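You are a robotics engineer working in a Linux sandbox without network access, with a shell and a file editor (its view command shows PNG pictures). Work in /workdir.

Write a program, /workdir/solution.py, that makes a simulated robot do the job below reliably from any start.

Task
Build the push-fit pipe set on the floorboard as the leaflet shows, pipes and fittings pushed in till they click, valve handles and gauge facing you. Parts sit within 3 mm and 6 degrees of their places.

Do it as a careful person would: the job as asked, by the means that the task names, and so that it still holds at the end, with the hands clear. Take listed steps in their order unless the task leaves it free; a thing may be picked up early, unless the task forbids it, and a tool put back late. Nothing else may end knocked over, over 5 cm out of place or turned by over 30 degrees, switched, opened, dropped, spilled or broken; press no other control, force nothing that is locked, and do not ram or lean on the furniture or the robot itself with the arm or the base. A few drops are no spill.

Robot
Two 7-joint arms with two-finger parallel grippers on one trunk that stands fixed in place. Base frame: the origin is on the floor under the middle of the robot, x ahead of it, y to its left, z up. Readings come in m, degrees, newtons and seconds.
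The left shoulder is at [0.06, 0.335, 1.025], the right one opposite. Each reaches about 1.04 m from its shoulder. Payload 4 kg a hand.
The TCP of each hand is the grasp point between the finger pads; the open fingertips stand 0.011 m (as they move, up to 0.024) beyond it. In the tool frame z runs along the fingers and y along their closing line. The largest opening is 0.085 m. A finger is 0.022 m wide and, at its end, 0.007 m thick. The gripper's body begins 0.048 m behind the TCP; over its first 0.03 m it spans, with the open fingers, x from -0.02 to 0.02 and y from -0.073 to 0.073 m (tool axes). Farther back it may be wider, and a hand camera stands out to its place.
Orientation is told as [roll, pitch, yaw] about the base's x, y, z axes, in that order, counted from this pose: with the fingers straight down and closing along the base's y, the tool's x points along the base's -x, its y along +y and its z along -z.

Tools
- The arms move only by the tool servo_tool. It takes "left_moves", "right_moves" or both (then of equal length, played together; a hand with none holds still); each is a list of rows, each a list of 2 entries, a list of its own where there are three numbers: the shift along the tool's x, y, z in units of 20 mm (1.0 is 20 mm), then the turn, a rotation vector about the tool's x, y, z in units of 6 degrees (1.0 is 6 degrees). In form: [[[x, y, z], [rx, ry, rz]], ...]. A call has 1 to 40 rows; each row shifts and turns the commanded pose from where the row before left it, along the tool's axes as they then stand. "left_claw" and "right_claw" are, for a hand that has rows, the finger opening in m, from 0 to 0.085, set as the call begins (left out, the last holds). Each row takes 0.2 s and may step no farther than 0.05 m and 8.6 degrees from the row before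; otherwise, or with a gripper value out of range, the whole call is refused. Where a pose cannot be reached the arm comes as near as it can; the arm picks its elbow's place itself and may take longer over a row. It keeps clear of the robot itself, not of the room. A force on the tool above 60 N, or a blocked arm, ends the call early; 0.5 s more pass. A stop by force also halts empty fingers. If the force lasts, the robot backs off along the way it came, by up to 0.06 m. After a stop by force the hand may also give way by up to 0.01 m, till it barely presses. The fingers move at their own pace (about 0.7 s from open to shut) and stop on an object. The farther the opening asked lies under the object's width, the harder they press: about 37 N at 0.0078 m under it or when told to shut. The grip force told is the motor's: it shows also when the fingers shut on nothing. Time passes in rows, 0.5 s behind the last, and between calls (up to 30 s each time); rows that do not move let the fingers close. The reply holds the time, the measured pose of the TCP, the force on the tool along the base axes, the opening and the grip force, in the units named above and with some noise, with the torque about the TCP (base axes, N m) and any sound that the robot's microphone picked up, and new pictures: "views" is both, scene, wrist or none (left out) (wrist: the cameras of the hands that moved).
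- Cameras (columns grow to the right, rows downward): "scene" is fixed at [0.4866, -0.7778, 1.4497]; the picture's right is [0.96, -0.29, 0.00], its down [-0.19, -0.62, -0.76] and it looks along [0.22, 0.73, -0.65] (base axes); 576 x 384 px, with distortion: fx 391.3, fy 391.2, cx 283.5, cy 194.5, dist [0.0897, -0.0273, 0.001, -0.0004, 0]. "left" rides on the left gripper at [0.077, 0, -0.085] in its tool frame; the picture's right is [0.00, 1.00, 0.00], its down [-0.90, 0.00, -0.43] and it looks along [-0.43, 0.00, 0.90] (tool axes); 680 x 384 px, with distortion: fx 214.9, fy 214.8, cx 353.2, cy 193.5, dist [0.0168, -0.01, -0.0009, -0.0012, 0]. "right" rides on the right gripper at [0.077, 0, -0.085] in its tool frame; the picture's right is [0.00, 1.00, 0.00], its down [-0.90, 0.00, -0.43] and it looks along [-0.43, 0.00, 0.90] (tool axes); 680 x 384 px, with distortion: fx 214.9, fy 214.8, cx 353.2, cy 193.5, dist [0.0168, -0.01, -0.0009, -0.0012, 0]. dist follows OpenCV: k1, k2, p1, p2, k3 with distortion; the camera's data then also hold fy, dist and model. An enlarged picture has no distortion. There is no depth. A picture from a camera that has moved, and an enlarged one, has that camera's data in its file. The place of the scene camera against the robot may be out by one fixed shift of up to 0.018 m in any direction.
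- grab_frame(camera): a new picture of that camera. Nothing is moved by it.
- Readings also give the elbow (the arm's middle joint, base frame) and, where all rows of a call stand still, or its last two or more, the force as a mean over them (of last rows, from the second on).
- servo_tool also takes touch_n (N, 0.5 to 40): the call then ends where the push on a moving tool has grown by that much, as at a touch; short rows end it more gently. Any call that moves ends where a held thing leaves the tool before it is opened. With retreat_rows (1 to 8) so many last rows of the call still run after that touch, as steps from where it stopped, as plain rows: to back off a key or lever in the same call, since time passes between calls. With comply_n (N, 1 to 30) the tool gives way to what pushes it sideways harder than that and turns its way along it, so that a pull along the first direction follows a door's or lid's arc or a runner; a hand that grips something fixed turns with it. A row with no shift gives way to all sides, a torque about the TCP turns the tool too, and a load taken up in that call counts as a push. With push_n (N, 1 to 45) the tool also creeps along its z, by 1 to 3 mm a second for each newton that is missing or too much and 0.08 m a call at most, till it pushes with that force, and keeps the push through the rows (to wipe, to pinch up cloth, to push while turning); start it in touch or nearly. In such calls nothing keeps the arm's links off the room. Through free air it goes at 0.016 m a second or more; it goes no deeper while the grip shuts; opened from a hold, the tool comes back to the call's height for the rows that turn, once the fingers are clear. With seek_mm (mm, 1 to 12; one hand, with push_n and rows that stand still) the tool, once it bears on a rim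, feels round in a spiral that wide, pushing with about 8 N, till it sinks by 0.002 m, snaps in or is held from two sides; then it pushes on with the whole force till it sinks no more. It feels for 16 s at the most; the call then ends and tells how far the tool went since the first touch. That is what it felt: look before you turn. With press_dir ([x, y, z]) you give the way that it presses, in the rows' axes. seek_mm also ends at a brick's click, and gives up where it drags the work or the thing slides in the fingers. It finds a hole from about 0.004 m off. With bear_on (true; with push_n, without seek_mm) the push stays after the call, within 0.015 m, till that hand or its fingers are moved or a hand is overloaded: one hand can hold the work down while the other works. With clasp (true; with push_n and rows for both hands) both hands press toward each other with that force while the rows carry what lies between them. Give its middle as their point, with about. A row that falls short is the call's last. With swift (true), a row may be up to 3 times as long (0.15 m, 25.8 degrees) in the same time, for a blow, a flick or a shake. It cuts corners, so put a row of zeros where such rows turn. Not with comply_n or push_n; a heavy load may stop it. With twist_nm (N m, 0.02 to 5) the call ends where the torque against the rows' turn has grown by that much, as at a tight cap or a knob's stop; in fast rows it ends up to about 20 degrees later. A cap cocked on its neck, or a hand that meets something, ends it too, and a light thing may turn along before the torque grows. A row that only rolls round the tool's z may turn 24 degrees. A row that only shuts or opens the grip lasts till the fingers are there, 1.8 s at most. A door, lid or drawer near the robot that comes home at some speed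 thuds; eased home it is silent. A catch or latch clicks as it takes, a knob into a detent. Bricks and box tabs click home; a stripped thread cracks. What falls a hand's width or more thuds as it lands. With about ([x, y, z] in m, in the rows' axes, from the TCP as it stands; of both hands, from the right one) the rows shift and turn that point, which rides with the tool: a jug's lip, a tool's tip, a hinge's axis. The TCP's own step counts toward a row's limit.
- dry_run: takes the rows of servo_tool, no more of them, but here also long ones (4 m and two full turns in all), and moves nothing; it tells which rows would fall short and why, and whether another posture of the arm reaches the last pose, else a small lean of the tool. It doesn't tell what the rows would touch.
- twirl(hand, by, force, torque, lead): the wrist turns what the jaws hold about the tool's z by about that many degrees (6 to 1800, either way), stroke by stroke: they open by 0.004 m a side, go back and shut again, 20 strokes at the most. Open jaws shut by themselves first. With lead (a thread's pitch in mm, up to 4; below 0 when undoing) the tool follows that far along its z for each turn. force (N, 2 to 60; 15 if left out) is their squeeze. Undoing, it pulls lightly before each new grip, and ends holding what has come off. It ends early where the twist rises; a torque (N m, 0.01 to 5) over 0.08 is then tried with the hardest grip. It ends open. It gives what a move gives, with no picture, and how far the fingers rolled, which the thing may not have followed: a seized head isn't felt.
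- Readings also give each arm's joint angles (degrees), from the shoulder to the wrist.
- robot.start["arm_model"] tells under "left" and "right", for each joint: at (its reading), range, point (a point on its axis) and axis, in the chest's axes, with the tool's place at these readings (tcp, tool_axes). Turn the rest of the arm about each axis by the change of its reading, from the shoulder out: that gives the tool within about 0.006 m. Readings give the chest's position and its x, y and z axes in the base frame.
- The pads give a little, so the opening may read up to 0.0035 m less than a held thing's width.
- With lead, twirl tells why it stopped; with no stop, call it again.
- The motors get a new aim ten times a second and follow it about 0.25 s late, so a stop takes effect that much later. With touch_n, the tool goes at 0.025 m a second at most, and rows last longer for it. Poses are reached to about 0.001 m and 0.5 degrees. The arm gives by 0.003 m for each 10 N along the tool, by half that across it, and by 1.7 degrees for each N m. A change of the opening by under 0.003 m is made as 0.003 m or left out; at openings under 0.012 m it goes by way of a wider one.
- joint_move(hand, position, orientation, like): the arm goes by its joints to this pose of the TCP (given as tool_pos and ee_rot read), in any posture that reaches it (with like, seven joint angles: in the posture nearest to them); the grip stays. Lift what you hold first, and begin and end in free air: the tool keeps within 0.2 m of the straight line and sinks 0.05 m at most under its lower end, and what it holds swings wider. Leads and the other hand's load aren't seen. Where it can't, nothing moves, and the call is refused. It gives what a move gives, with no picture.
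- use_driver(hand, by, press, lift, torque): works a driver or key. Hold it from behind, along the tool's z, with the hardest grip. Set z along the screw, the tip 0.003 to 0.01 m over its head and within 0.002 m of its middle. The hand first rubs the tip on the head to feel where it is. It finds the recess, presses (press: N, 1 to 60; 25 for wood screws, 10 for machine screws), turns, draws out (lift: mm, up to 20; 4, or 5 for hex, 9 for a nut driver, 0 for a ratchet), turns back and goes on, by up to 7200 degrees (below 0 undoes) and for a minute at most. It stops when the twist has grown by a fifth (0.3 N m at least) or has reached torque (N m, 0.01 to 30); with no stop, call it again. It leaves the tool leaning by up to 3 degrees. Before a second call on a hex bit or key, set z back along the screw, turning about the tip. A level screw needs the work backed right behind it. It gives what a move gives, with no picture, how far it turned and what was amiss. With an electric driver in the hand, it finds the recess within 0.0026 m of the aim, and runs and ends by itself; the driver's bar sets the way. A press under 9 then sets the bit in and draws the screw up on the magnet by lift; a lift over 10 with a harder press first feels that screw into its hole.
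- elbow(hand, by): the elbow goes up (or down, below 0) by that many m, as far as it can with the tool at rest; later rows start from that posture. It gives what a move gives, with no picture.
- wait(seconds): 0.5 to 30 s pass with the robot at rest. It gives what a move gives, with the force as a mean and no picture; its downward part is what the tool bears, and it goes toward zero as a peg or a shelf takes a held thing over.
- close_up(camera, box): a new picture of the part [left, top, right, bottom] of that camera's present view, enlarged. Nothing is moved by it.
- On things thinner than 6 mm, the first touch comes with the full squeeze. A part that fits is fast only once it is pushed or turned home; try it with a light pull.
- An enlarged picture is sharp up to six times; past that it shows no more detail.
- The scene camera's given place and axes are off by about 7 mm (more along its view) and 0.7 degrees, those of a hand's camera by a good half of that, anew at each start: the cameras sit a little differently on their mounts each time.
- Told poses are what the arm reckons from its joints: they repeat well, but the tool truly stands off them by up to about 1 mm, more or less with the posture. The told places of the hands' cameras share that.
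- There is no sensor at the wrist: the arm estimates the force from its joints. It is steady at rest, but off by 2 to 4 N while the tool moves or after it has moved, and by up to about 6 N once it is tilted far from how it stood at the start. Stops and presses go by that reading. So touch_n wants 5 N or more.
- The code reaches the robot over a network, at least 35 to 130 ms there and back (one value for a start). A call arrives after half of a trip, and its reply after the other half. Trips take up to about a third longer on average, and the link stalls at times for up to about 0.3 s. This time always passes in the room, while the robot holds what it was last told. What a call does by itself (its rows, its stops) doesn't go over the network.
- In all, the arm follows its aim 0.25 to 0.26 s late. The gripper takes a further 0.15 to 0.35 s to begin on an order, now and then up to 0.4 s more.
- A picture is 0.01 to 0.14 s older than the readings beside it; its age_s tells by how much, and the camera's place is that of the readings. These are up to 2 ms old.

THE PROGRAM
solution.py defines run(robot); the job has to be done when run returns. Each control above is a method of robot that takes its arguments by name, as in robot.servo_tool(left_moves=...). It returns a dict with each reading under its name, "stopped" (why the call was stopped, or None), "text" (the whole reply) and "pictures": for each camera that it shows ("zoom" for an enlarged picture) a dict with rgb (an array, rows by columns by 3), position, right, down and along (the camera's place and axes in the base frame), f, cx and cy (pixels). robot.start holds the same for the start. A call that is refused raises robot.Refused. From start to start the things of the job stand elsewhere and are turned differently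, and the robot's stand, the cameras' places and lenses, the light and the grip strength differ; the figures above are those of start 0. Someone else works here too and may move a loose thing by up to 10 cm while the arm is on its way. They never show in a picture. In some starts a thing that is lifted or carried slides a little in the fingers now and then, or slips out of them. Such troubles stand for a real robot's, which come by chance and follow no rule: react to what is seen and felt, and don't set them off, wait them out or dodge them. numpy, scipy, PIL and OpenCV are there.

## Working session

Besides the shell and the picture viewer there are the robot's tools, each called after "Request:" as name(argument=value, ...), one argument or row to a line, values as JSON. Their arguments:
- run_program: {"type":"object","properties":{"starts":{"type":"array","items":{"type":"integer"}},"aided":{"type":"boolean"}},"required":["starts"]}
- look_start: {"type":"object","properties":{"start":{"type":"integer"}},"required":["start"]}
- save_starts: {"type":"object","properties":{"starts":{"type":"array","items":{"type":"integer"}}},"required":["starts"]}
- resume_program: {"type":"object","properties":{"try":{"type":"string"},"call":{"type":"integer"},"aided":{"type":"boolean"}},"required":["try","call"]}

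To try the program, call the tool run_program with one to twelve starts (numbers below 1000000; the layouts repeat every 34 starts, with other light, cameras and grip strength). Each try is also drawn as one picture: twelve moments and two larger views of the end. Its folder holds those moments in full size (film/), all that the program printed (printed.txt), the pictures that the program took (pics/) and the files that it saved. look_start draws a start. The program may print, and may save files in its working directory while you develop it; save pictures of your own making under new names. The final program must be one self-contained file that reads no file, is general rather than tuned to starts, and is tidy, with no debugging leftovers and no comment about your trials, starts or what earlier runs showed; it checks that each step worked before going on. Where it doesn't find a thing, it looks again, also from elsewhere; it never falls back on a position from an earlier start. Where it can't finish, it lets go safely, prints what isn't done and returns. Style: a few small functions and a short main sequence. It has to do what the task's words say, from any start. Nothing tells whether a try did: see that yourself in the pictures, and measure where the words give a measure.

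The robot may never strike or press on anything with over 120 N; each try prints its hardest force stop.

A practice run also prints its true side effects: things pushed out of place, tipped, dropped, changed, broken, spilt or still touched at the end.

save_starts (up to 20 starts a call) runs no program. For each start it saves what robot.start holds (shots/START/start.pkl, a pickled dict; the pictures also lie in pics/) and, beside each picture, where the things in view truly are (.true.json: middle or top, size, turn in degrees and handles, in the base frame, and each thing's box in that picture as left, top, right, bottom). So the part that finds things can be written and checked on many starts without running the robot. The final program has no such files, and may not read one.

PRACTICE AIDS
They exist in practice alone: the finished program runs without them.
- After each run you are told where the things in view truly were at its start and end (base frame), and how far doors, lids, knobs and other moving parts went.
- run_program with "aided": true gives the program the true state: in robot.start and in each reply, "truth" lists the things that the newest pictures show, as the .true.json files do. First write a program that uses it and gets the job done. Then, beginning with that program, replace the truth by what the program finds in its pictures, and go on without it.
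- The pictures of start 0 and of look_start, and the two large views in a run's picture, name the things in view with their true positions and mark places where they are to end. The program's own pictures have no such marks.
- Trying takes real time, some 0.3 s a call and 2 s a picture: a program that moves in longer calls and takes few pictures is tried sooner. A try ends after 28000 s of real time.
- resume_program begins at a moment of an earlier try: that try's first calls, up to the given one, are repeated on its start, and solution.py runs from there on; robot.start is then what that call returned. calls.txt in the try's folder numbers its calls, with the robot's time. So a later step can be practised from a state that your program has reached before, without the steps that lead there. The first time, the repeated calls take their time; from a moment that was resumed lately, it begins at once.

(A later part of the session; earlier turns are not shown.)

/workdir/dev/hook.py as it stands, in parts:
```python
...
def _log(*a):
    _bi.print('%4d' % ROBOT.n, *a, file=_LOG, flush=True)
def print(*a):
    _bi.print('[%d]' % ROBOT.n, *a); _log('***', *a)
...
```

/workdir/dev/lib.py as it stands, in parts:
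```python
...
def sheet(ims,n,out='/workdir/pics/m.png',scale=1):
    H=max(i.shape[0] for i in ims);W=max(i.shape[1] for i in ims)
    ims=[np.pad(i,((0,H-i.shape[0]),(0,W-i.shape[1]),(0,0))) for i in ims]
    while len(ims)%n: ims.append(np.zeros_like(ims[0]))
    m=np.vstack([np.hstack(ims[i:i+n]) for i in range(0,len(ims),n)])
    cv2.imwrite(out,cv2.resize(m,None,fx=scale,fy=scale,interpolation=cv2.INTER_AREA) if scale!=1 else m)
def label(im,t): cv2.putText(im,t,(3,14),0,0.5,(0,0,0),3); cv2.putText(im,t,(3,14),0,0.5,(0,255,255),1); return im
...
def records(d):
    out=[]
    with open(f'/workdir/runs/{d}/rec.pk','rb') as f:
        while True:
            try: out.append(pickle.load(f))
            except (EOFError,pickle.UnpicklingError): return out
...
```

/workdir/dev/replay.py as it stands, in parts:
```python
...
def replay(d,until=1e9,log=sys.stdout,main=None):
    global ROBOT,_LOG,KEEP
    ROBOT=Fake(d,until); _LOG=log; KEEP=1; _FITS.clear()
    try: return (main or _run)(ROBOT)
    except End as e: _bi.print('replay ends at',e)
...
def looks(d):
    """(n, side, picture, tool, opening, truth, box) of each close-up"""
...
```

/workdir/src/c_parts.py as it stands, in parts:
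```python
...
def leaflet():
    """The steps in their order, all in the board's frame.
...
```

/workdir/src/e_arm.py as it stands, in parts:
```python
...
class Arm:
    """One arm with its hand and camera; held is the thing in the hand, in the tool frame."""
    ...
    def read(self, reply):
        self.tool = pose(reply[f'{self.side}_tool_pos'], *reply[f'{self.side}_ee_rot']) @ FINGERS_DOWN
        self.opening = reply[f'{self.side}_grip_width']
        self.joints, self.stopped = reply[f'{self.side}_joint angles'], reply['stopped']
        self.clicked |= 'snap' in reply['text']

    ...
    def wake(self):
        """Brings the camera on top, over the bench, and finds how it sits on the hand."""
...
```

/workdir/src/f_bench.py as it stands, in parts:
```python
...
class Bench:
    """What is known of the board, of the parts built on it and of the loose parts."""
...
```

Request:
run_program(
  starts=[34,35,36,37,38,39],
  aided=true,
)

```text
start 34: the program ran to its end; ended at 576 s after 412 calls; force stops 0; side effects: none; picture: runs/022_start34/film.png
truly, at the start (base frame, m): thin pipe collar middle [0.705, 0.357, 0.745], turned -92.0 degrees; thin pipe insert middle [0.642, 0.267, 0.762], turned -90.0 degrees; wide pipe collar middle [0.597, -0.189, 0.745], turned -73.0 degrees; wide pipe insert middle [0.698, 0.197, 0.762], turned -90.0 degrees; wide pipe collar middle [0.57, 0.299, 0.745], turned -97.0 degrees; wide pipe insert middle [0.698, 0.267, 0.762], turned -90.0 degrees; thin pipe collar middle [0.662, -0.389, 0.745], turned -92.0 degrees; thin pipe insert middle [0.642, 0.197, 0.762], turned -90.0 degrees; thin red pipe middle [0.775, 0.225, 0.79], turned -90.0 degrees; push-fit stop end middle [0.773, -0.465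, 0.755], turned -100.0 degrees; wide red pipe middle [0.835, 0.315, 0.802], turned -90.0 degrees; red service valve middle [0.74, -0.365, 0.776], turned -108.0 degrees; wide blue pipe middle [0.835, 0.225, 0.802], turned -90.0 degrees; blue service valve middle [0.698, -0.215, 0.776], turned -123.0 degrees; thin blue pipe middle [0.775, 0.315, 0.79], turned -90.0 degrees; push-fit stop end middle [0.734, -0.302, 0.755], turned -88.0 degrees
truly, at the end (base frame, m): 
[32] first drop at 0
[298] the fingers missed the thin insert
[412] cpu 58 s

start 35: the program ran to its end; ended at 609 s after 408 calls; force stops 0; side effects: none; picture: runs/022_start35/film.png
truly, at the start (base frame, m): thin pipe collar middle [0.724, 0.35, 0.745], turned -92.0 degrees; thin pipe insert middle [0.642, 0.267, 0.762], turned -90.0 degrees; wide pipe collar middle [0.607, -0.241, 0.745], turned -116.0 degrees; wide pipe insert middle [0.698, 0.197, 0.762], turned -90.0 degrees; wide pipe collar middle [0.604, 0.325, 0.745], turned -92.0 degrees; wide pipe insert middle [0.698, 0.267, 0.762], turned -90.0 degrees; thin pipe collar middle [0.624, -0.323, 0.745], turned -84.0 degrees; thin pipe insert middle [0.642, 0.197, 0.762], turned -90.0 degrees; thin red pipe middle [0.775, 0.225, 0.79], turned -90.0 degrees; push-fit stop end middle [0.567, -0.338, 0.755], turned -64.0 degrees; wide red pipe middle [0.835, 0.315, 0.802], turned -90.0 degrees; red service valve middle [0.709, -0.34, 0.776], turned -64.0 degrees; wide blue pipe middle [0.835, 0.225, 0.802], turned -90.0 degrees; blue service valve middle [0.785, -0.175, 0.776], turned -104.0 degrees; thin blue pipe middle [0.775, 0.315, 0.79], turned -90.0 degrees; push-fit stop end middle [0.745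, -0.46, 0.755], turned -70.0 degrees
truly, at the end (base frame, m): thin pipe collar middle [0.705, 0.087, 0.803], turned -107.0 degrees; thin pipe insert middle [0.642, 0.267, 0.762], turned -90.0 degrees; wide pipe collar middle [0.706, 0.013, 0.803], turned -116.0 degrees; wide pipe insert middle [0.694, 0.201, 0.763], turned -102.0 degrees; wide pipe collar middle [0.705, -0.074, 0.803], turned -84.0 degrees; wide pipe insert middle [0.698, 0.267, 0.762], turned -90.0 degrees; thin pipe collar middle [0.705, -0.148, 0.803], turned -68.0 degrees; thin pipe insert middle [0.715, 0.163, 0.746], turned -73.0 degrees; thin red pipe middle [0.705, 0.088, 0.808], turned -90.0 degrees; push-fit stop end middle [0.522, -0.24, 0.755], turned -69.0 degrees; wide red pipe middle [0.705, 0.013, 0.82], turned -90.0 degrees; red service valve middle [0.712, -0.263, 0.755], turned 145.0 degrees; wide blue pipe middle [0.705, -0.073, 0.82], turned -90.0 degrees; blue service valve middle [0.819, -0.207, 0.755], turned 47.0 degrees; thin blue pipe middle [0.705, -0.148, 0.808], turned -90.0 degrees; push-fit stop end middle [0.733, -0.466, 0.754], turned -88.0 degrees
[32] first drop at 8
[171] the wide collar is not where it was
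[272] the wide insert is not where it was
[316] the right arm does not reach [ 0.43 -0.32  0.92]
[328] the stop end slipped out of the fingers
[395] the gauge loop slipped out of the fingers
[408] cpu 58 s

start 36: the program ran to its end; ended at 618 s after 412 calls; force stops 0; side effects: pf insert on the floor; pf valve blue on the floor; picture: runs/022_start36/film.png
truly, at the start (base frame, m): thin pipe collar middle [0.698, 0.351, 0.745], turned -57.0 degrees; thin pipe insert middle [0.642, 0.267, 0.762], turned -90.0 degrees; wide pipe collar middle [0.578, -0.237, 0.745], turned -116.0 degrees; wide pipe insert middle [0.698, 0.197, 0.762], turned -90.0 degrees; wide pipe collar middle [0.555, 0.378, 0.745], turned -88.0 degrees; wide pipe insert middle [0.698, 0.267, 0.762], turned -90.0 degrees; thin pipe collar middle [0.624, -0.37, 0.745], turned -98.0 degrees; thin pipe insert middle [0.642, 0.197, 0.762], turned -90.0 degrees; thin red pipe middle [0.775, 0.225, 0.79], turned -90.0 degrees; push-fit stop end middle [0.556, -0.351, 0.755], turned -89.0 degrees; wide red pipe middle [0.835, 0.315, 0.802], turned -90.0 degrees; red service valve middle [0.762, -0.319, 0.776], turned -78.0 degrees; wide blue pipe middle [0.835, 0.225, 0.802], turned -90.0 degrees; blue service valve middle [0.772, -0.162, 0.776], turned -87.0 degrees; thin blue pipe middle [0.775, 0.315, 0.79], turned -90.0 degrees; push-fit stop end middle [0.687, -0.301, 0.755], turned -61.0 degrees
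truly, at the end (base frame, m): thin pipe collar middle [0.705, 0.087, 0.803], turned -72.0 degrees; wide pipe collar middle [0.705, 0.013, 0.803], turned 166.0 degrees; wide pipe insert middle [0.703, 0.201, 0.763], turned 130.0 degrees; wide pipe collar middle [0.706, -0.073, 0.803], turned -89.0 degrees; wide pipe insert middle [0.697, 0.263, 0.762], turned -110.0 degrees; thin pipe collar middle [0.705, -0.148, 0.803], turned -84.0 degrees; thin pipe insert middle [0.548, 0.198, 0.746], turned -90.0 degrees; thin red pipe middle [0.705, 0.088, 0.808], turned -90.0 degrees; push-fit stop end middle [0.556, -0.351, 0.755], turned -89.0 degrees; wide red pipe middle [0.705, 0.013, 0.82], turned -102.0 degrees; red service valve middle [0.766, -0.431, 0.755], turned -6.0 degrees; wide blue pipe middle [0.705, -0.073, 0.82], turned -90.0 degrees; blue service valve middle [0.905, -0.038, 0.015], turned 123.0 degrees; thin blue pipe middle [0.705, -0.148, 0.808], turned -90.0 degrees; push-fit stop end middle [0.716, -0.266, 0.755], turned 163.0 degrees; copper test loop middle [0.661, -0.36, 0.752], turned 57.0 degrees
[32] first drop at 8
[149] the wide collar is not where it was
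[412] cpu 58 s

start 37: the program ran to its end; ended at 668 s after 447 calls; force stops 0; side effects: pf valve blue on the floor; picture: runs/022_start37/film.png
truly, at the start (base frame, m): thin pipe collar middle [0.58, 0.281, 0.745], turned -114.0 degrees; thin pipe insert middle [0.642, 0.267, 0.762], turned -90.0 degrees; wide pipe collar middle [0.564, -0.185, 0.745], turned -77.0 degrees; wide pipe insert middle [0.698, 0.197, 0.762], turned -90.0 degrees; wide pipe collar middle [0.757, 0.394, 0.745], turned -88.0 degrees; wide pipe insert middle [0.698, 0.267, 0.762], turned -90.0 degrees; thin pipe collar middle [0.641, -0.273, 0.745], turned -58.0 degrees; thin pipe insert middle [0.642, 0.197, 0.762], turned -90.0 degrees; thin red pipe middle [0.775, 0.225, 0.79], turned -90.0 degrees; push-fit stop end middle [0.559, -0.303, 0.755], turned -117.0 degrees; wide red pipe middle [0.835, 0.315, 0.802], turned -90.0 degrees; red service valve middle [0.827, -0.216, 0.776], turned -78.0 degrees; wide blue pipe middle [0.835, 0.225, 0.802], turned -90.0 degrees; blue service valve middle [0.728, -0.278, 0.776], turned -109.0 degrees; thin blue pipe middle [0.775, 0.315, 0.79], turned -90.0 degrees; push-fit stop end middle [0.662, -0.408, 0.755], turned -119.0 degrees
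truly, at the end (base frame, m): thin pipe collar middle [0.579, 0.279, 0.745], turned -124.0 degrees; thin pipe insert middle [0.577, 0.275, 0.757], turned -88.0 degrees; wide pipe collar middle [0.562, -0.187, 0.745], turned -72.0 degrees; wide pipe insert middle [0.673, 0.074, 0.812], turned -90.0 degrees; wide pipe collar middle [0.754, 0.39, 0.745], turned -86.0 degrees; wide pipe insert middle [0.632, 0.219, 0.77], turned -143.0 degrees; thin pipe collar middle [0.637, -0.267, 0.745], turned -62.0 degrees; thin pipe insert middle [0.599, 0.201, 0.746], turned -77.0 degrees; thin red pipe middle [0.705, 0.088, 0.808], turned -90.0 degrees; push-fit stop end middle [0.582, -0.31, 0.755], turned 90.0 degrees; wide red pipe middle [0.705, 0.013, 0.82], turned -90.0 degrees; red service valve middle [0.877, -0.155, 0.755], turned 102.0 degrees; wide blue pipe middle [0.705, -0.073, 0.82], turned -90.0 degrees; blue service valve middle [0.115, 0.235, 0.015], turned 57.0 degrees; thin blue pipe middle [0.705, -0.148, 0.808], turned -90.0 degrees; push-fit stop end middle [0.662, -0.408, 0.755], turned -119.0 degrees
[32] first drop at 4
[339] the thin insert is not where it was
[447] cpu 87 s

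start 38: the program ran to its end; ended at 663 s after 427 calls; force stops 0; side effects: none; picture: runs/022_start38/film.png
truly, at the start (base frame, m): thin pipe collar middle [0.704, 0.325, 0.745], turned -110.0 degrees; thin pipe insert middle [0.642, 0.267, 0.762], turned -90.0 degrees; wide pipe collar middle [0.631, -0.196, 0.745], turned -72.0 degrees; wide pipe insert middle [0.698, 0.197, 0.762], turned -90.0 degrees; wide pipe collar middle [0.617, 0.331, 0.745], turned -102.0 degrees; wide pipe insert middle [0.698, 0.267, 0.762], turned -90.0 degrees; thin pipe collar middle [0.626, -0.373, 0.745], turned -84.0 degrees; thin pipe insert middle [0.642, 0.197, 0.762], turned -90.0 degrees; thin red pipe middle [0.775, 0.225, 0.79], turned -90.0 degrees; push-fit stop end middle [0.551, -0.437, 0.755], turned -97.0 degrees; wide red pipe middle [0.835, 0.315, 0.802], turned -90.0 degrees; red service valve middle [0.699, -0.318, 0.776], turned -77.0 degrees; wide blue pipe middle [0.835, 0.225, 0.802], turned -90.0 degrees; blue service valve middle [0.737, -0.255, 0.776], turned -79.0 degrees; thin blue pipe middle [0.775, 0.315, 0.79], turned -90.0 degrees; push-fit stop end middle [0.703, -0.448, 0.755], turned -109.0 degrees
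truly, at the end (base frame, m): thin pipe collar middle [0.702, 0.326, 0.745], turned -107.0 degrees; thin pipe insert middle [0.642, 0.267, 0.762], turned -90.0 degrees; wide pipe collar middle [0.623, -0.177, 0.745], turned -79.0 degrees; wide pipe insert middle [0.703, 0.202, 0.763], turned -33.0 degrees; wide pipe collar middle [0.624, 0.331, 0.745], turned -107.0 degrees; wide pipe insert middle [0.648, 0.063, 0.75], turned -109.0 degrees; thin pipe collar middle [0.643, -0.292, 0.745], turned -73.0 degrees; thin pipe insert middle [0.641, 0.238, 0.77], turned 172.0 degrees; thin red pipe middle [0.705, 0.088, 0.808], turned -90.0 degrees; push-fit stop end middle [0.55, -0.406, 0.755], turned -102.0 degrees; wide red pipe middle [0.705, 0.013, 0.82], turned -90.0 degrees; red service valve middle [0.598, -0.043, 0.755], turned -115.0 degrees; wide blue pipe middle [0.705, -0.073, 0.82], turned -90.0 degrees; blue service valve middle [0.824, -0.153, 0.755], turned 99.0 degrees; thin blue pipe middle [0.705, -0.148, 0.808], turned -90.0 degrees; push-fit stop end middle [0.698, -0.263, 0.754], turned -163.0 degrees
[32] first drop at 4
[427] cpu 58 s

start 39: the program ran to its end; ended at 601 s after 408 calls; force stops 0; side effects: pf stop red on the floor; pf valve red on the floor; pf insert on the floor; picture: runs/022_start39/film.png
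truly, at the start (base frame, m): thin pipe collar middle [0.639, 0.324, 0.745], turned -89.0 degrees; thin pipe insert middle [0.642, 0.267, 0.762], turned -90.0 degrees; wide pipe collar middle [0.624, -0.25, 0.745], turned -81.0 degrees; wide pipe insert middle [0.698, 0.197, 0.762], turned -90.0 degrees; wide pipe collar middle [0.617, 0.402, 0.745], turned -110.0 degrees; wide pipe insert middle [0.698, 0.267, 0.762], turned -90.0 degrees; thin pipe collar middle [0.703, -0.393, 0.745], turned -103.0 degrees; thin pipe insert middle [0.642, 0.197, 0.762], turned -90.0 degrees; thin red pipe middle [0.775, 0.225, 0.79], turned -90.0 degrees; push-fit stop end middle [0.548, -0.441, 0.755], turned -77.0 degrees; wide red pipe middle [0.835, 0.315, 0.802], turned -90.0 degrees; red service valve middle [0.76, -0.332, 0.776], turned -85.0 degrees; wide blue pipe middle [0.835, 0.225, 0.802], turned -90.0 degrees; blue service valve middle [0.766, -0.216, 0.776], turned -88.0 degrees; thin blue pipe middle [0.775, 0.315, 0.79], turned -90.0 degrees; push-fit stop end middle [0.686, -0.329, 0.755], turned -78.0 degrees
truly, at the end (base frame, m): thin pipe collar middle [0.639, 0.325, 0.745], turned -93.0 degrees; thin pipe insert middle [0.639, 0.266, 0.763], turned -80.0 degrees; wide pipe collar middle [0.622, -0.246, 0.745], turned -79.0 degrees; wide pipe insert middle [0.66, 0.183, 0.766], turned -66.0 degrees; wide pipe collar middle [0.617, 0.366, 0.745], turned -102.0 degrees; wide pipe insert middle [0.814, -0.215, 0.01], turned 8.0 degrees; thin pipe collar middle [0.704, -0.384, 0.761], turned -163.0 degrees; thin pipe insert middle [0.643, 0.205, 0.761], turned -41.0 degrees; thin red pipe middle [0.705, 0.088, 0.808], turned -90.0 degrees; push-fit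 stop end middle [-0.121, -0.896, 0.014], turned -61.0 degrees; wide red pipe middle [0.705, 0.013, 0.82], turned -90.0 degrees; red service valve middle [0.428, 0.019, 0.015], turned 78.0 degrees; wide blue pipe middle [0.705, -0.073, 0.82], turned -90.0 degrees; blue service valve middle [0.828, -0.157, 0.755], turned 97.0 degrees; thin blue pipe middle [0.705, -0.148, 0.808], turned -90.0 degrees; push-fit stop end middle [0.671, -0.139, 0.813], turned 83.0 degrees
[32] first drop at 4
[408] cpu 57 s
```

```bash
cd /workdir && for s in 34 35 36 37 38 39; do echo "== $s"; grep -E 'DROP|LANDS' runs/022_start$s/log.txt | awk '{$1="";print}' | paste - - | sed 's/DROP//; s/LANDS/->/' | cut -c1-150; done
```

```text
== 34
  0 thin red pipe f 1.08 [0.752 0.202 0.972]	 -> [0.705, 0.153, 0.748] -76.0 90 [0.737, 0.758]
  1 wide red pipe f 0.12 [0.832 0.315 0.891]	 -> [0.836, 0.314, 0.802] -90.0 0 [0.746, 0.858]
  2 wide blue pipe f 0.99 [0.83 0.225 0.995]	 -> [0.797, 0.315, 0.779] -158.0 90 [0.764, 0.794]
  3 thin blue pipe f 0.20 [0.768 0.315 0.874]	 -> [0.775, 0.315, 0.79] -91.0 0 [0.746, 0.834]
  4 thin collar f 0.58 [0.702 0.357 0.87 ]	 -> [0.704, 0.358, 0.745] -93.0 0 [0.74, 0.751]
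  5 wide collar f 0.89 [ 0.594 -0.188 0.939]	 -> [0.595, -0.187, 0.745] -77.0 0 [0.74, 0.751]
  6 wide collar f 0.72 [0.567 0.299 0.91 ]	 -> [0.568, 0.294, 0.745] -102.0 0 [0.74, 0.751]
  7 thin collar f 0.75 [ 0.66 -0.388 0.897]	 -> [0.66, -0.408, 0.745] 88.0 180 [0.74, 0.751]
  8 thin insert f 0.16 [0.638 0.197 0.838]	 -> [0.649, 0.212, 0.762] -11.0 85 [0.752, 0.773]
  9 wide insert f 0.07 [0.693 0.196 0.826]	 -> [0.739, 0.205, 0.754] -122.0 180 [0.74, 0.769]
  10 wide insert f 0.32 [0.691 0.266 0.867]	 -> [0.675, 0.308, 0.75] 60.0 84 [0.733, 0.766]
  12 stop end f 1.34 [ 0.711 -0.198 0.944]	 -> unknown
  13 stop end f 0.58 [ 0.769 -0.465 0.874]	 -> unknown
  14 red valve f 0.69 [ 0.744 -0.366 0.95 ]	 -> unknown
  15 blue valve f 0.92 [ 0.701 -0.218 1.008]	 -> unknown
  16 gauge loop f 1.77 [ 0.706 -0.12 1.081]	 -> unknown
== 35
  8 thin insert f 1.66 [0.646 0.142 0.958]	 -> [0.715, 0.163, 0.746] -73.0 85 [0.736, 0.756]
  9 wide insert f 0.27 [0.694 0.197 0.859]	 -> [0.694, 0.201, 0.763] -102.0 47 [0.742, 0.784]
  11 thin insert f 0.31 [0.633 0.267 0.857]	 -> [0.642, 0.267, 0.762] -90.0 0 [0.748, 0.776]
  12 stop end f 0.24 [ 0.562 -0.338 0.819]	 -> [0.522, -0.24, 0.755] -69.0 0 [0.74, 0.771]
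  13 stop end f 1.44 [ 0.742 -0.46 0.944]	 -> [0.733, -0.466, 0.754] -88.0 90 [0.739, 0.769]
  14 red valve f 0.51 [ 0.713 -0.338 0.917]	 -> [0.713, -0.263, 0.755] 147.0 90 [0.729, 0.781]
  15 blue valve f 0.99 [ 0.789 -0.176 1.006]	 -> [0.819, -0.207, 0.755] 47.0 90 [0.729, 0.781]
  16 gauge loop f 0.36 [ 0.82 -0.33 0.94]	 -> unknown
== 36
  8 thin insert f 0.62 [0.639 0.196 0.905]	 -> [0.642, 0.267, 0.762] -90.0 0 [0.748, 0.776]
  9 wide insert f 0.71 [0.695 0.196 0.933]	 -> [0.703, 0.201, 0.763] 130.0 63 [0.743, 0.783]
  10 wide insert f 0.37 [0.693 0.266 0.876]	 -> [0.697, 0.263, 0.762] -110.0 57 [0.744, 0.781]
  11 thin insert f 2.16 [ 0.65 -0.149 0.958]	 -> [0.916, -0.149, 0.006] -91.0 85 [-0.002, 0.015]
  12 stop end f 0.99 [ 0.681 -0.301 0.943]	 -> [0.682, -0.298, 0.755] -64.0 0 [0.74, 0.771]
  13 stop end f 1.56 [ 0.669 -0.239 0.946]	 -> [0.716, -0.266, 0.755] 163.0 180 [0.74, 0.771]
  14 red valve f 0.89 [ 0.766 -0.318 0.988]	 -> [0.772, -0.314, 0.776] -79.0 0 [0.74, 0.812]
  15 blue valve f 2.12 [ 0.657 -0.074 1.008]	 -> [0.905, -0.038, 0.015] 123.0 90 [-0.011, 0.041]
  16 gauge loop f 1.51 [ 0.738 -0.181 1.082]	 -> unknown
== 37
  4 thin collar f 0.95 [0.577 0.282 0.93 ]	 -> [0.579, 0.279, 0.745] -124.0 0 [0.74, 0.751]
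  5 wide collar f 0.67 [ 0.557 -0.185 0.9 ]	 -> [0.562, -0.187, 0.745] -72.0 0 [0.74, 0.751]
  6 wide collar f 0.57 [0.751 0.396 0.88 ]	 -> [0.754, 0.39, 0.745] -86.0 0 [0.74, 0.751]
  7 thin collar f 0.32 [ 0.638 -0.272 0.829]	 -> [0.637, -0.267, 0.745] -62.0 0 [0.74, 0.751]
  8 thin insert f 0.45 [0.638 0.197 0.878]	 -> [0.599, 0.201, 0.746] -77.0 85 [0.735, 0.757]
  9 wide insert f 1.79 [0.67 0.074 0.982]	 -> [0.673, 0.074, 0.812] -90.0 0 [0.798, 0.827]
  10 wide insert f 0.68 [0.692 0.267 0.927]	 -> [0.632, 0.219, 0.77] -143.0 180 [0.756, 0.784]
  12 stop end f 0.45 [ 0.552 -0.303 0.853]	 -> [0.559, -0.298, 0.755] -115.0 0 [0.74, 0.771]
  13 stop end f 1.47 [ 0.589 -0.248 0.944]	 -> [0.582, -0.31, 0.755] 90.0 180 [0.74, 0.771]
  14 red valve f 0.13 [ 0.831 -0.215 0.845]	 -> [0.877, -0.155, 0.755] 102.0 90 [0.729, 0.781]
  15 blue valve f 1.82 [ 0.679 -0.132 1.008]	 -> [0.115, 0.235, 0.015] 57.0 90 [-0.011, 0.041]
  16 gauge loop f 0.97 [ 0.819 -0.333 1.074]	 -> unknown
== 38
  4 thin collar f 0.20 [0.703 0.322 0.808]	 -> [0.702, 0.326, 0.745] -107.0 0 [0.74, 0.751]
  5 wide collar f 0.44 [ 0.624 -0.196 0.855]	 -> [0.623, -0.177, 0.745] -79.0 0 [0.74, 0.751]
  6 wide collar f 0.28 [0.612 0.334 0.826]	 -> [0.624, 0.331, 0.745] -107.0 0 [0.74, 0.751]
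  7 thin collar f 1.51 [ 0.638 -0.282 0.938]	 -> [0.643, -0.292, 0.745] -73.0 0 [0.74, 0.751]
  8 thin insert f 0.37 [0.638 0.197 0.868]	 -> [0.645, 0.194, 0.762] -101.0 32 [0.745, 0.78]
  9 wide insert f 0.97 [0.695 0.196 0.978]	 -> [0.703, 0.202, 0.763] -33.0 72 [0.747, 0.78]
  10 wide insert f 1.65 [0.669 0.063 0.983]	 -> [0.648, 0.063, 0.75] -109.0 84 [0.733, 0.766]
  11 thin insert f 0.61 [0.641 0.189 0.9 ]	 -> [0.641, 0.238, 0.77] 172.0 180 [0.756, 0.785]
  12 stop end f 1.39 [ 0.68 -0.247 0.944]	 -> [0.698, -0.263, 0.754] -163.0 90 [0.734, 0.774]
  13 stop end f 0.72 [ 0.547 -0.436 0.899]	 -> [0.55, -0.406, 0.755] -102.0 0 [0.74, 0.771]
  14 red valve f 2.04 [0.657 0.013 1.008]	 -> [0.598, -0.043, 0.755] -115.0 90 [0.729, 0.781]
  15 blue valve f 1.30 [ 0.727 -0.224 1.007]	 -> [0.825, -0.162, 0.756] 101.0 90 [0.731, 0.781]
  16 gauge loop f 0.03 [ 0.82 -0.331 0.869]	 -> unknown
== 39
  4 thin collar f 0.37 [0.639 0.328 0.836]	 -> [0.639, 0.325, 0.745] -93.0 0 [0.74, 0.751]
  5 wide collar f 1.06 [0.613 0.369 0.959]	 -> [0.617, 0.366, 0.745] -102.0 0 [0.74, 0.751]
  6 wide collar f 0.13 [ 0.617 -0.249 0.799]	 -> [0.622, -0.246, 0.745] -79.0 0 [0.74, 0.751]
  7 thin collar f 0.90 [ 0.699 -0.394 0.921]	 -> [0.704, -0.384, 0.761] -163.0 90 [0.732, 0.789]
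  8 thin insert f 0.85 [0.638 0.197 0.936]	 -> [0.643, 0.205, 0.761] -41.0 82 [0.751, 0.772]
  9 wide insert f 0.27 [0.695 0.197 0.86 ]	 -> [0.66, 0.183, 0.766] -66.0 84 [0.751, 0.781]
  10 wide insert f 2.18 [ 0.654 -0.073 0.981]	 -> [0.815, -0.215, 0.01] 15.0 84 [-0.004, 0.023]
  11 thin insert f 0.62 [0.633 0.266 0.901]	 -> [0.639, 0.266, 0.763] -80.0 24 [0.746, 0.779]
  12 stop end f 1.36 [ 0.672 -0.19 0.944]	 -> [0.671, -0.139, 0.813] 83.0 180 [0.798, 0.829]
  13 stop end f 0.72 [ 0.545 -0.442 0.899]	 -> [0.671, -0.139, 0.813] 83.0 180 [0.798, 0.829]
  14 red valve f 2.15 [0.658 0.014 1.008]	 -> [0.428, 0.019, 0.015] 78.0 90 [-0.011, 0.041]
  15 blue valve f 0.25 [ 0.77 -0.215 0.867]	 -> [0.828, -0.157, 0.755] 97.0 90 [0.729, 0.781]
  16 gauge loop f 0.11 [ 0.821 -0.33 0.886]	 -> unknown
```

```bash
cd /workdir && cat > dev/drops.py <<'E'
import re
def drops(d):
    """(call, kind name, landing truth or None, [(n, side, picture, tool, opening)], mounts)"""
    L=open(f'/workdir/runs/{d}/log.txt').read().split('\n'); lk=list(looks(d)); out=[]
    for i,l in enumerate(L):
        m=re.match(r'\s*(\d+) DROP (\d+) (.*) f ',l)
        if not m: continue
        land=next(x for x in L[i:] if 'LANDS' in x); n=int(land.split()[0])
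        t=None
        if 'unknown' not in land:
            g=re.match(r'.*LANDS (\[.*?\]) (\S+) (\S+) (\[.*\])',land); t=(np.array(eval(g[1])),float(g[2]),float(g[3]))
            if t[0][2]<0.7: continue
        out.append((n,int(m[2]),m[3],t,[x[:5] for x in lk if n<x[0]<=n+14][:4]))
    return out
E
cat > dev/t9.py <<'E'
exec(open('/workdir/dev/replay.py').read()); exec(open('/workdir/dev/drops.py').read())
ims=[]
for s in range(34,40):
    for n,i,name,t,lk in drops(f'022_start{s}'):
        if sys.argv[1] in name and (t is None or t[2]>5) and len(lk)>=4:
            for x in (lk[1],lk[2]): 
                im=x[2]['rgb'][:384,:680,::-1]; c=int(sys.argv[2]); ims.append(label(im[:,340-c:340+c].copy(),f'{s} {x[0]} {name} {t and t[2]}'))
print(len(ims)); sheet(ims[:int(sys.argv[4])],int(sys.argv[3]))
E
python3 dev/t9.py valve 210 4 12
```

```text
Traceback (most recent call last):
  File "/workdir/dev/t9.py", line 8, in <module>
    print(len(ims)); sheet(ims[:int(sys.argv[4])],int(sys.argv[3]))
    ~~~~~^^^^^^^^^^
  File "hook", line 23, in print
NameError: name 'ROBOT' is not defined
```

View /workdir/pics/m.png

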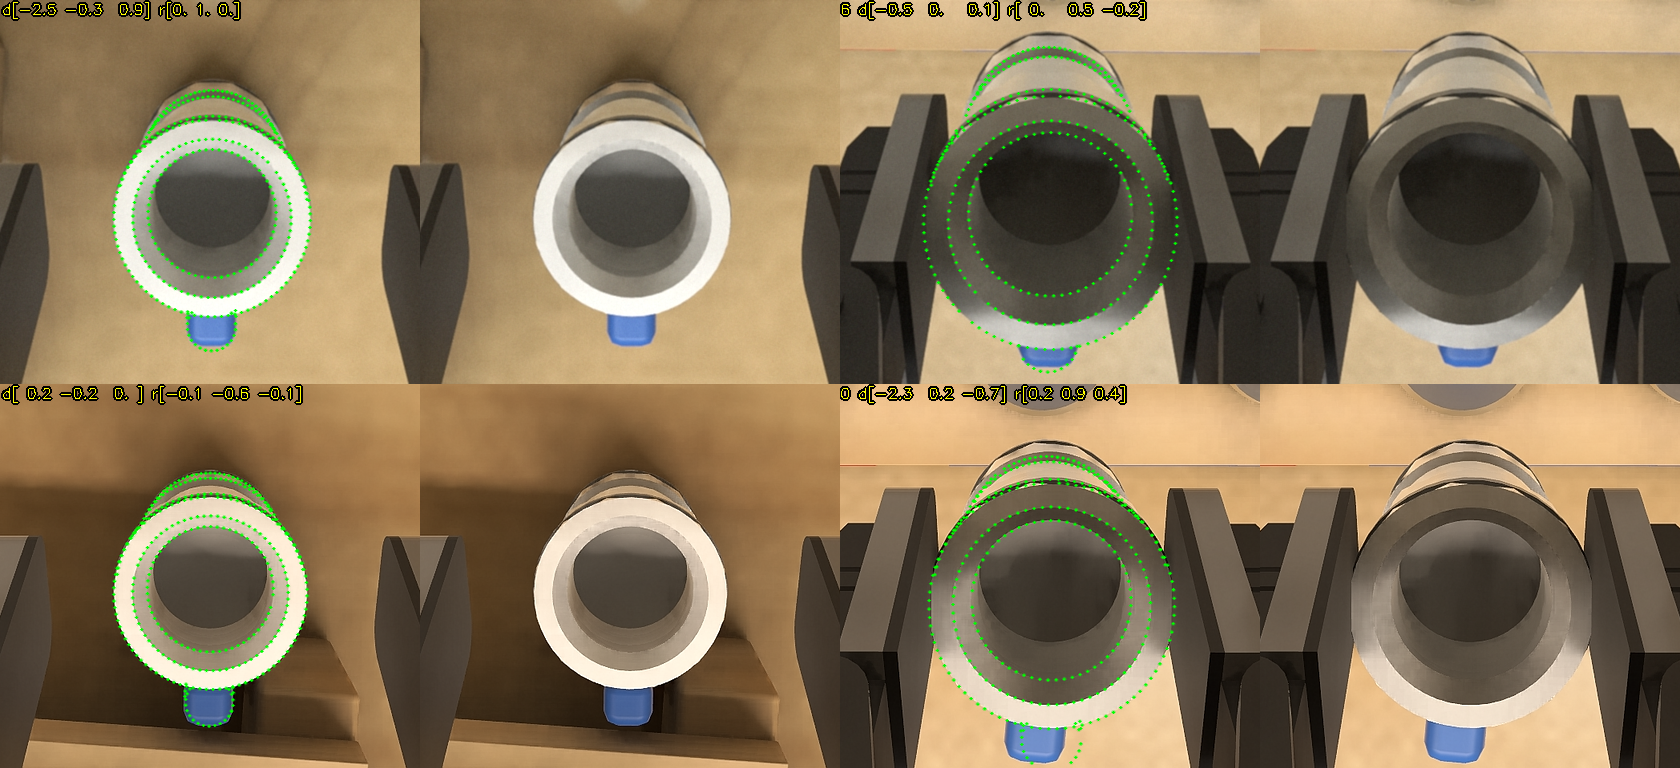

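```bash
cd /workdir && cat >> dev/replay.py <<'E'
def print(*a,**k):
    if globals().get('_LOG') is not None and 'ROBOT' in globals() and sys._getframe(1).f_code.co_filename.startswith('/workdir/src'): _log('***',*a)
    else: _bi.print(*a,**k)
E
python3 dev/t9.py valve 210 4 12
```

```text
16
```

View /workdir/pics/m.png

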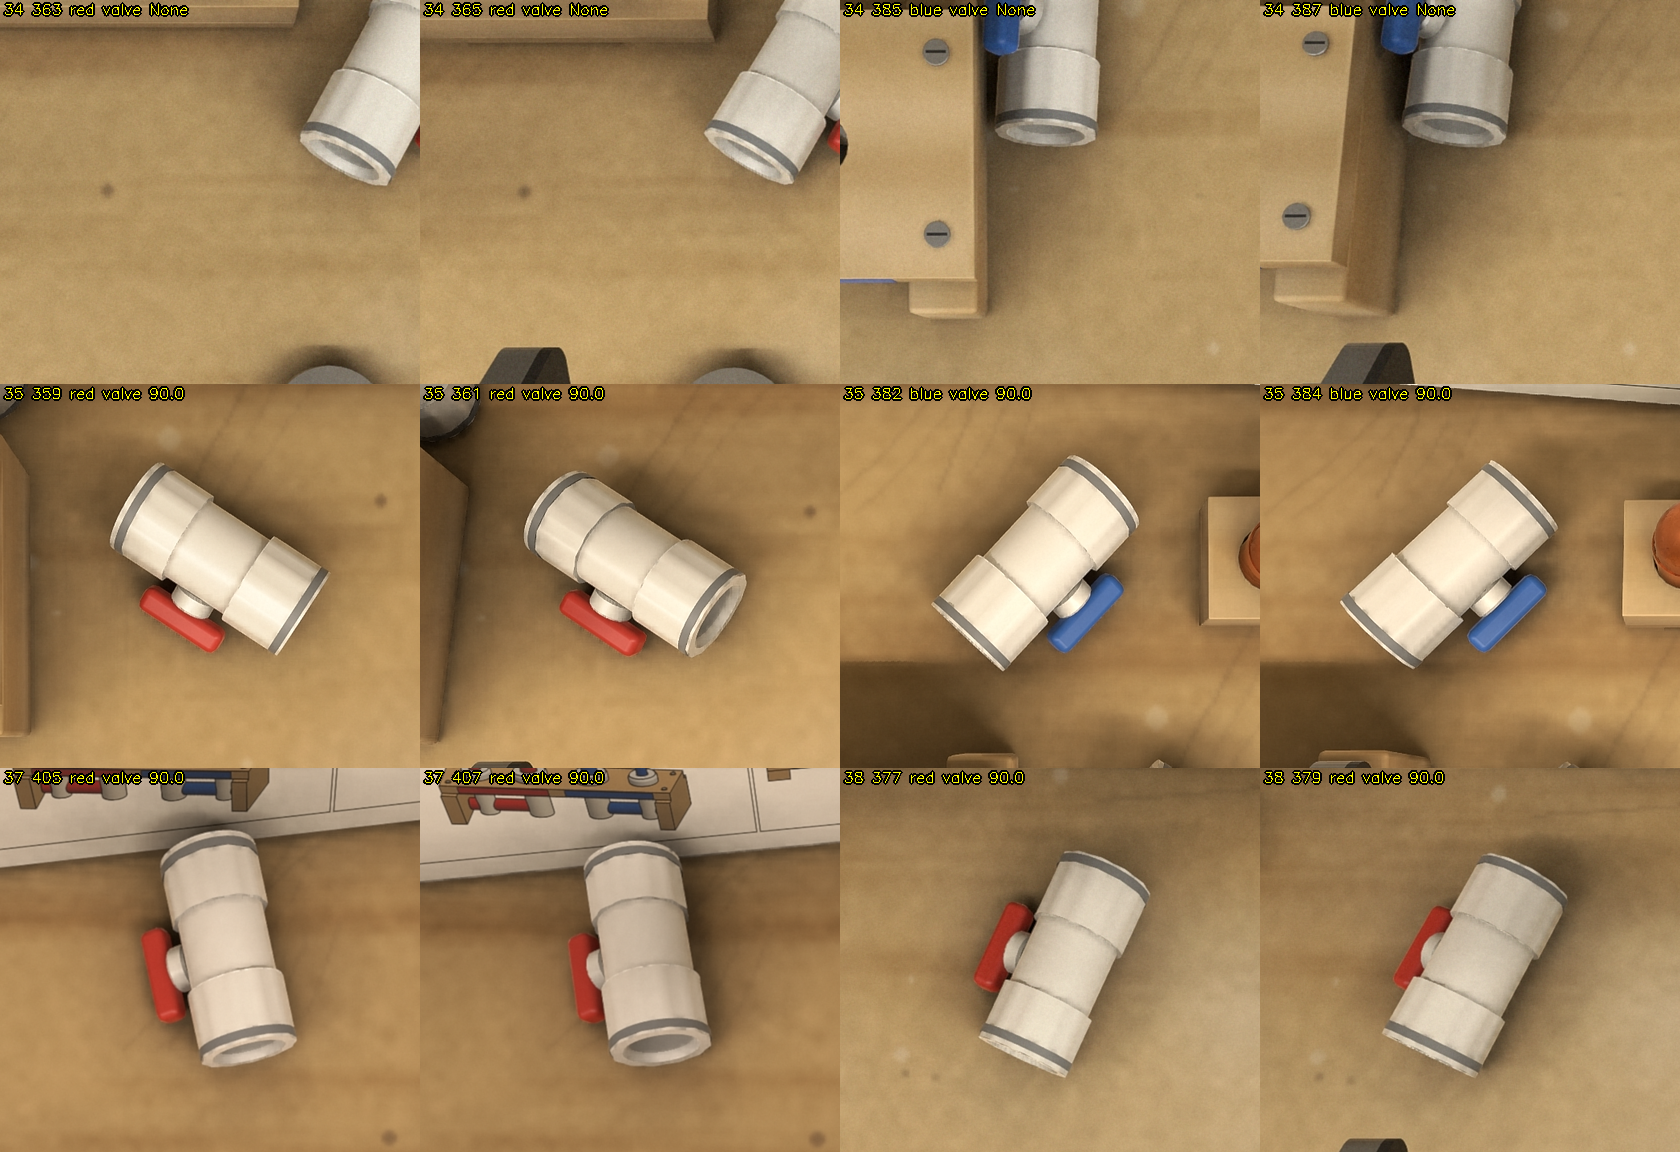

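```bash
cd /workdir && cat > dev/t9.py <<'E'
exec(open('/workdir/dev/replay.py').read()); exec(open('/workdir/dev/drops.py').read())
ims=[]; c=int(sys.argv[2])
for s in range(34,40):
    for n,i,name,t,lk in drops(f'022_start{s}'):
        if any(a in name for a in sys.argv[1].split(',')) and (t is not None and t[2]>5 or 'loop' in name) and len(lk)>=4:
            for x in (lk[int(sys.argv[5])],): 
                im=x[2]['rgb'][:384,:680,::-1]; h=min(c,192); ims.append(label(im[192-h:192+h,340-c:340+c].copy(),f'{s} {x[0]} {name} {t and t[2]}'))
print(len(ims)); sheet(ims[:int(sys.argv[4])],int(sys.argv[3]))
E
python3 dev/t9.py insert,stop,collar,pipe 120 7 35 1
```

```text
26
```

View /workdir/pics/m.png

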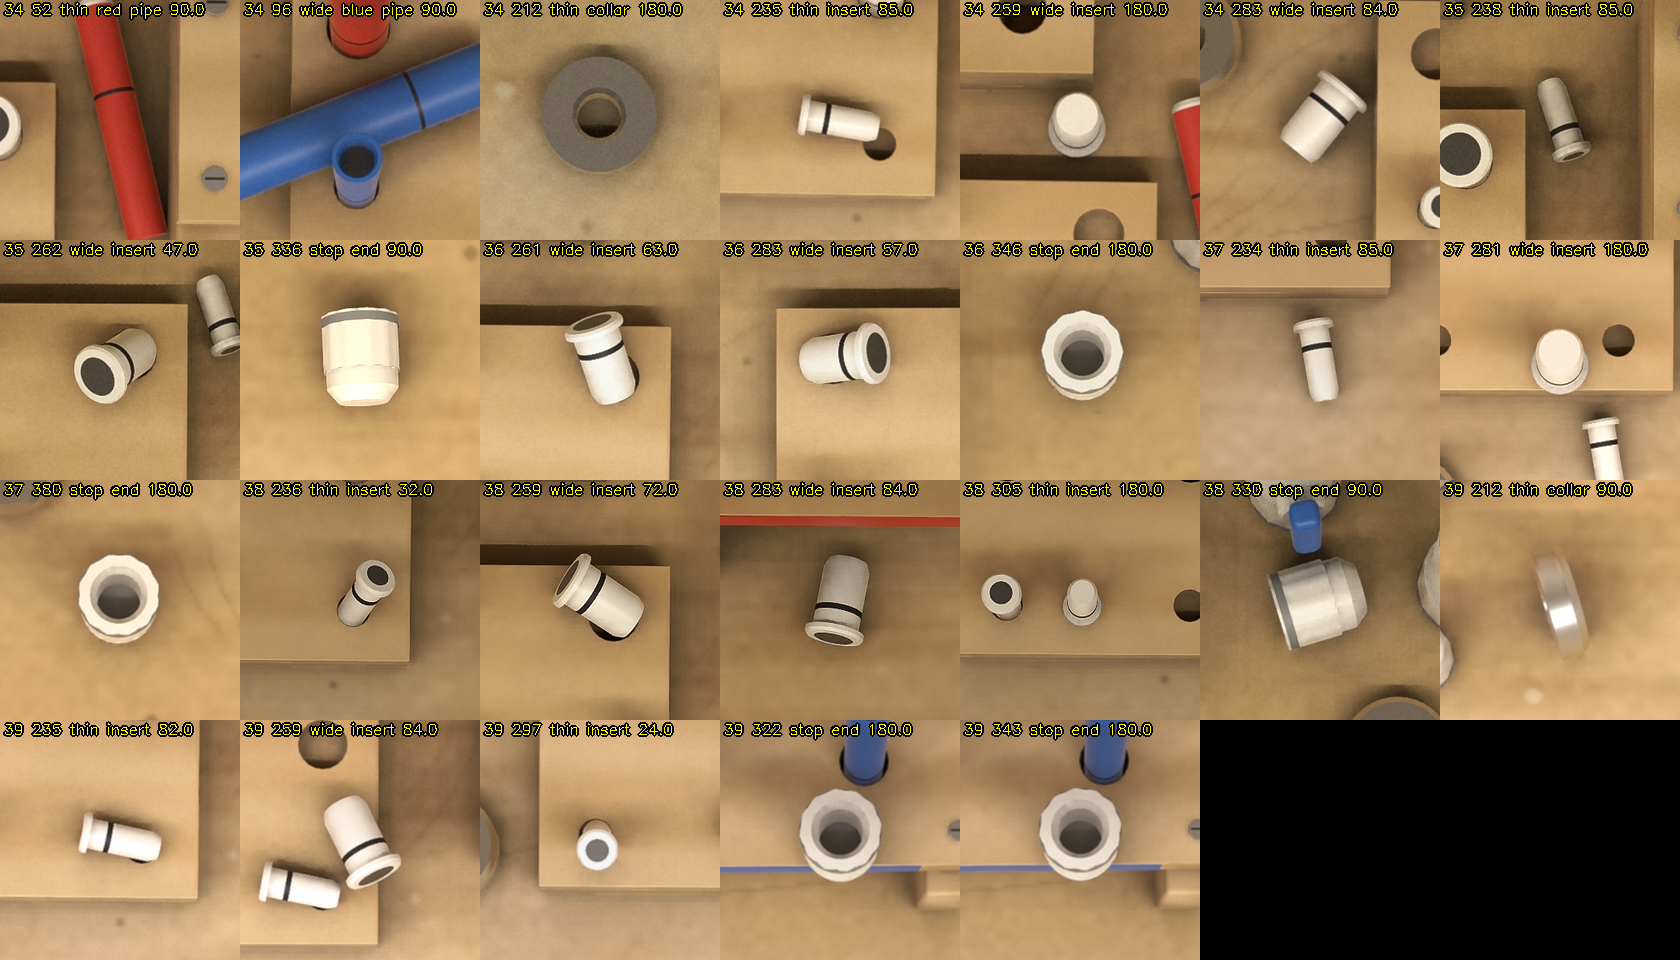

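```bash
cd /workdir && cat dev/refine.py | head -70; python3 - <<'E'
exec(open('/workdir/dev/lib.py').read())
for d,ns,side in (('022_start35',range(325,330),'right'),('022_start35',range(392,397),'right')):
    r=records(d)
    for n in ns:
        x=r[n][2]
        print(n,r[n][0],x.get('clock'),x.get(side+'_tool_pos'),x.get(side+'_grip_width'),[l[:40] for l in x['text'].split('\n') if 'heard' in l or 'stopped' in l])
E
```

```text
exec(open('/workdir/dev/lib.py').read()); exec(open('/workdir/dev/models0.py').read())
NAMES=dict(tpipe='thin red pipe',wpipe='wide blue pipe',tins='thin pipe insert',wins='wide pipe insert',tcol='thin pipe collar',wcol='wide pipe collar',stop='push-fit stop end',valve='red service valve')
def instance(run,name):
    side='left' if name in('tpipe','wpipe','tins','wins','tcol','wcol','hole0') else 'right'
    mount=ld(f'{run}/{side}_mount.pk'); ps=[ld(f'{run}/{name}_{i}.pkl') for i in range(5)]
    vs=[View(p,T@mount,hand_model(w),T) for p,T,w,_ in ps]
    if name=='loop': T=pose((0.82,-0.33,0.746))
    elif 'hole' in name: T=pose((0.705,-0.03,0.798))
    else:
        st=int(run.split('start')[1]); ts=[t for t in json.load(open(f'shots/{st}/pics/000_scene.true.json'))['things'] if t['name']==NAMES[name]]
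        t=min(ts,key=lambda t:norm(vs[0].project(t['centre'])-[340,192])); T=pose([*t['centre'][:2],t['foot_top_z'][0]],yaw=t['yaw']+90)
        if name=='valve': T=T@pose((0.007,0,0))
    return ps,vs,T
def edges_of(m,eye):
    for si,s in enumerate(m.solids):
        es=s.edges(apply(inv(s.at),eye)); nr=len(getattr(s,'rims',[]))
        for k,e in enumerate(es):
            ei=k if k<nr or isinstance(s,Block) else nr+(k-nr)//2
            rad=unit(e[:,:3]*[1,1,0]); R=s.at[:3,:3]
            yield si,ei,apply(s.at,e[:,:3]),e[:,3:]@R.T,rad@R.T,np.tile(R[:,2],(len(e),1))
def refine(name,runs,draw_=False):
    m=MODELS[name]; rows=[]; keys={}; ims=[]
    def K(k): return keys.setdefault(k,len(keys))
    for run in runs:
        ps,vs,T0=instance(run,name)
        T=slide(vs[0],m,T0,0.008)[1]
        s,T=fit(vs,m,T,(.005,.005,.005,.1,.1,3),(8,6,4,3,3))
        print(name,run,round(s,2),show(T),'vs',show(T0))
        for vi,(p,v) in enumerate(zip(ps,vs)):
            sv,Tv=fit([v],m,T,(.001,.001,.0003,.02,.02,.02),(4,3,3)); ims.append(draw(p[0],v,m,Tv))
            eye=apply(inv(Tv),v.eye)
            for si,ei,P,W,rad,ax in edges_of(m,eye):
                ok=~m.hides(P,eye)&v.sees(apply(Tv,P))
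                if ok.sum()<3: continue
                P,W,rad,ax=P[ok],W[ok],rad[ok],ax[ok]
                px,n=v.trace((P,W),Tv); off,sure=v.nearest_edges(px,n,5)
                d=lambda D:((v.project(apply(Tv,P+D*1e-4))-px)*n).sum(1)*10
                cols={('r',si,ei):d(rad),('z',si,ei):d(ax)}
                for a in range(3):
                    cols['s',si,a]=d(np.eye(3)[a]); cols['p',run,a]=d(np.eye(3)[a]); cols['v',run,vi,a]=d(np.eye(3)[a])
                base=sum(d(np.eye(3)[a])*((inv(T)@Tv)[a,3]*1000) for a in range(3))
                for i in range(len(P)): rows.append(({K(k):c[i] for k,c in cols.items()},off[i]+base[i],sure[i]))
    J=np.zeros((len(rows),len(keys)))
    for i,(c,_,_) in enumerate(rows):
        for k,x in c.items(): J[i,k]=x
    o=np.array([r[1] for r in rows]); su=np.array([r[2] for r in rows])
    pri=np.array([{'r':1,'z':1,'s':2,'p':3,'v':0.25}[k[0]] if not (k[0]=='s' and k[1]==0) and not (k[0]=='z' and k[1:]==(0,0) and name!='loop') else 1e-3 for k in keys])
    x=np.zeros(len(keys))
    for it in range(8):
        r=o-J@x; w=su/(1+(r/(2 if it<3 else 0.7))**2)*0.2
        H=J.T*w@J+np.diag(1/pri**2); x=np.linalg.solve(H,J.T*w@o)
    sd=np.sqrt(np.diag(np.linalg.inv(H)))
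    for si,s in enumerate(m.solids):
        if ('s',si,0) not in keys: continue
        print(' solid',si,'at',s.at[:3,3]*1000+[x[keys['s',si,a]] for a in range(3)])
        if isinstance(s,Block): continue
        ds=[('rim',norm(r[0,:2])*1000,r[0,2]*1000) for r in s.rims]+[('flank',f[0]*1000,f[1]*1000) for f in s.flanks]
        for ei,(t,r,z) in enumerate(ds):
            if ('r',si,ei) not in keys: continue
            a,b=keys['r',si,ei],keys['z',si,ei]; sel=J[:,a]!=0
            print('   %s r %.2f->%.2f (%.2f) z %.2f->%.2f (%.2f) n %d good %.2f'%(t,r,r+x[a],sd[a],z,z+x[b],sd[b],sel.sum(),np.mean((su*(abs(o-J@x)<1))[sel])))
    return ims
if __name__=='__main__':
    ims=[]
    for n in sys.argv[1:]: ims+=refine(n,['runs/016_start2','runs/016_start7'])[:5:2]
    sheet(ims,3)
325 servo_tool 507.6 [0.7414, -0.459, 0.7691] 0.0445 []
326 servo_tool 509.5 [0.7412, -0.4596, 0.7693] 0.0275 []
327 servo_tool 510.9 [0.7414, -0.4597, 0.7794] 0.0275 []
328 servo_tool 512.5 [0.7416, -0.4601, 0.944] 0.0 ['heard: thud', 'stopped in row 6 (right hand): the held ']
329 servo_tool 514.5 [0.7416, -0.4602, 0.944] 0.0851 []
392 servo_tool 590.0 [0.8197, -0.3303, 0.8385] 0.0592 []
393 servo_tool 591.9 [0.8197, -0.3301, 0.8385] 0.0429 []
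394 servo_tool 593.7 [0.8189, -0.3303, 0.8623] 0.0429 []
395 servo_tool 595.0 [0.8197, -0.3305, 0.94] 0.0301 ['stopped in row 5 (right hand): the held ']
396 servo_tool 597.1 [0.8196, -0.3305, 0.9403] 0.0851 []
```

```bash
cd /workdir && cat > dev/mk_drops.py <<'E'
exec(open('/workdir/dev/replay.py').read()); exec(open('/workdir/dev/drops.py').read())
import io
out=[]
for s in range(34,40):
    d=f'022_start{s}'; st={}
    def main(robot):
        arms=[Arm(robot,x) for x in ('left','right')]
        for a in arms: a.wake()
        b=Bench(arms,leaflet()); st.update(mount={a.side:a.mount for a in arms},wood={a.side:a.wood for a in arms},board=b.board)
    replay(d,log=io.StringIO(),main=main)
    for n,i,name,t,lk in drops(d):
        if len(lk)>=4: out.append(dict(s=s,n=n,i=i,name=name,truth=t,board=st['board'],looks=[(x[2],x[3]@st['mount'][x[1]],x[3],x[4],st['wood'][x[1]]) for x in lk]))
pickle.dump(out,open('/workdir/dev/drops.pk','wb')); print(len(out))
E
python3 dev/mk_drops.py; python3 dev/t9.py loop 340 3 6 0
```

```text
66
6
```

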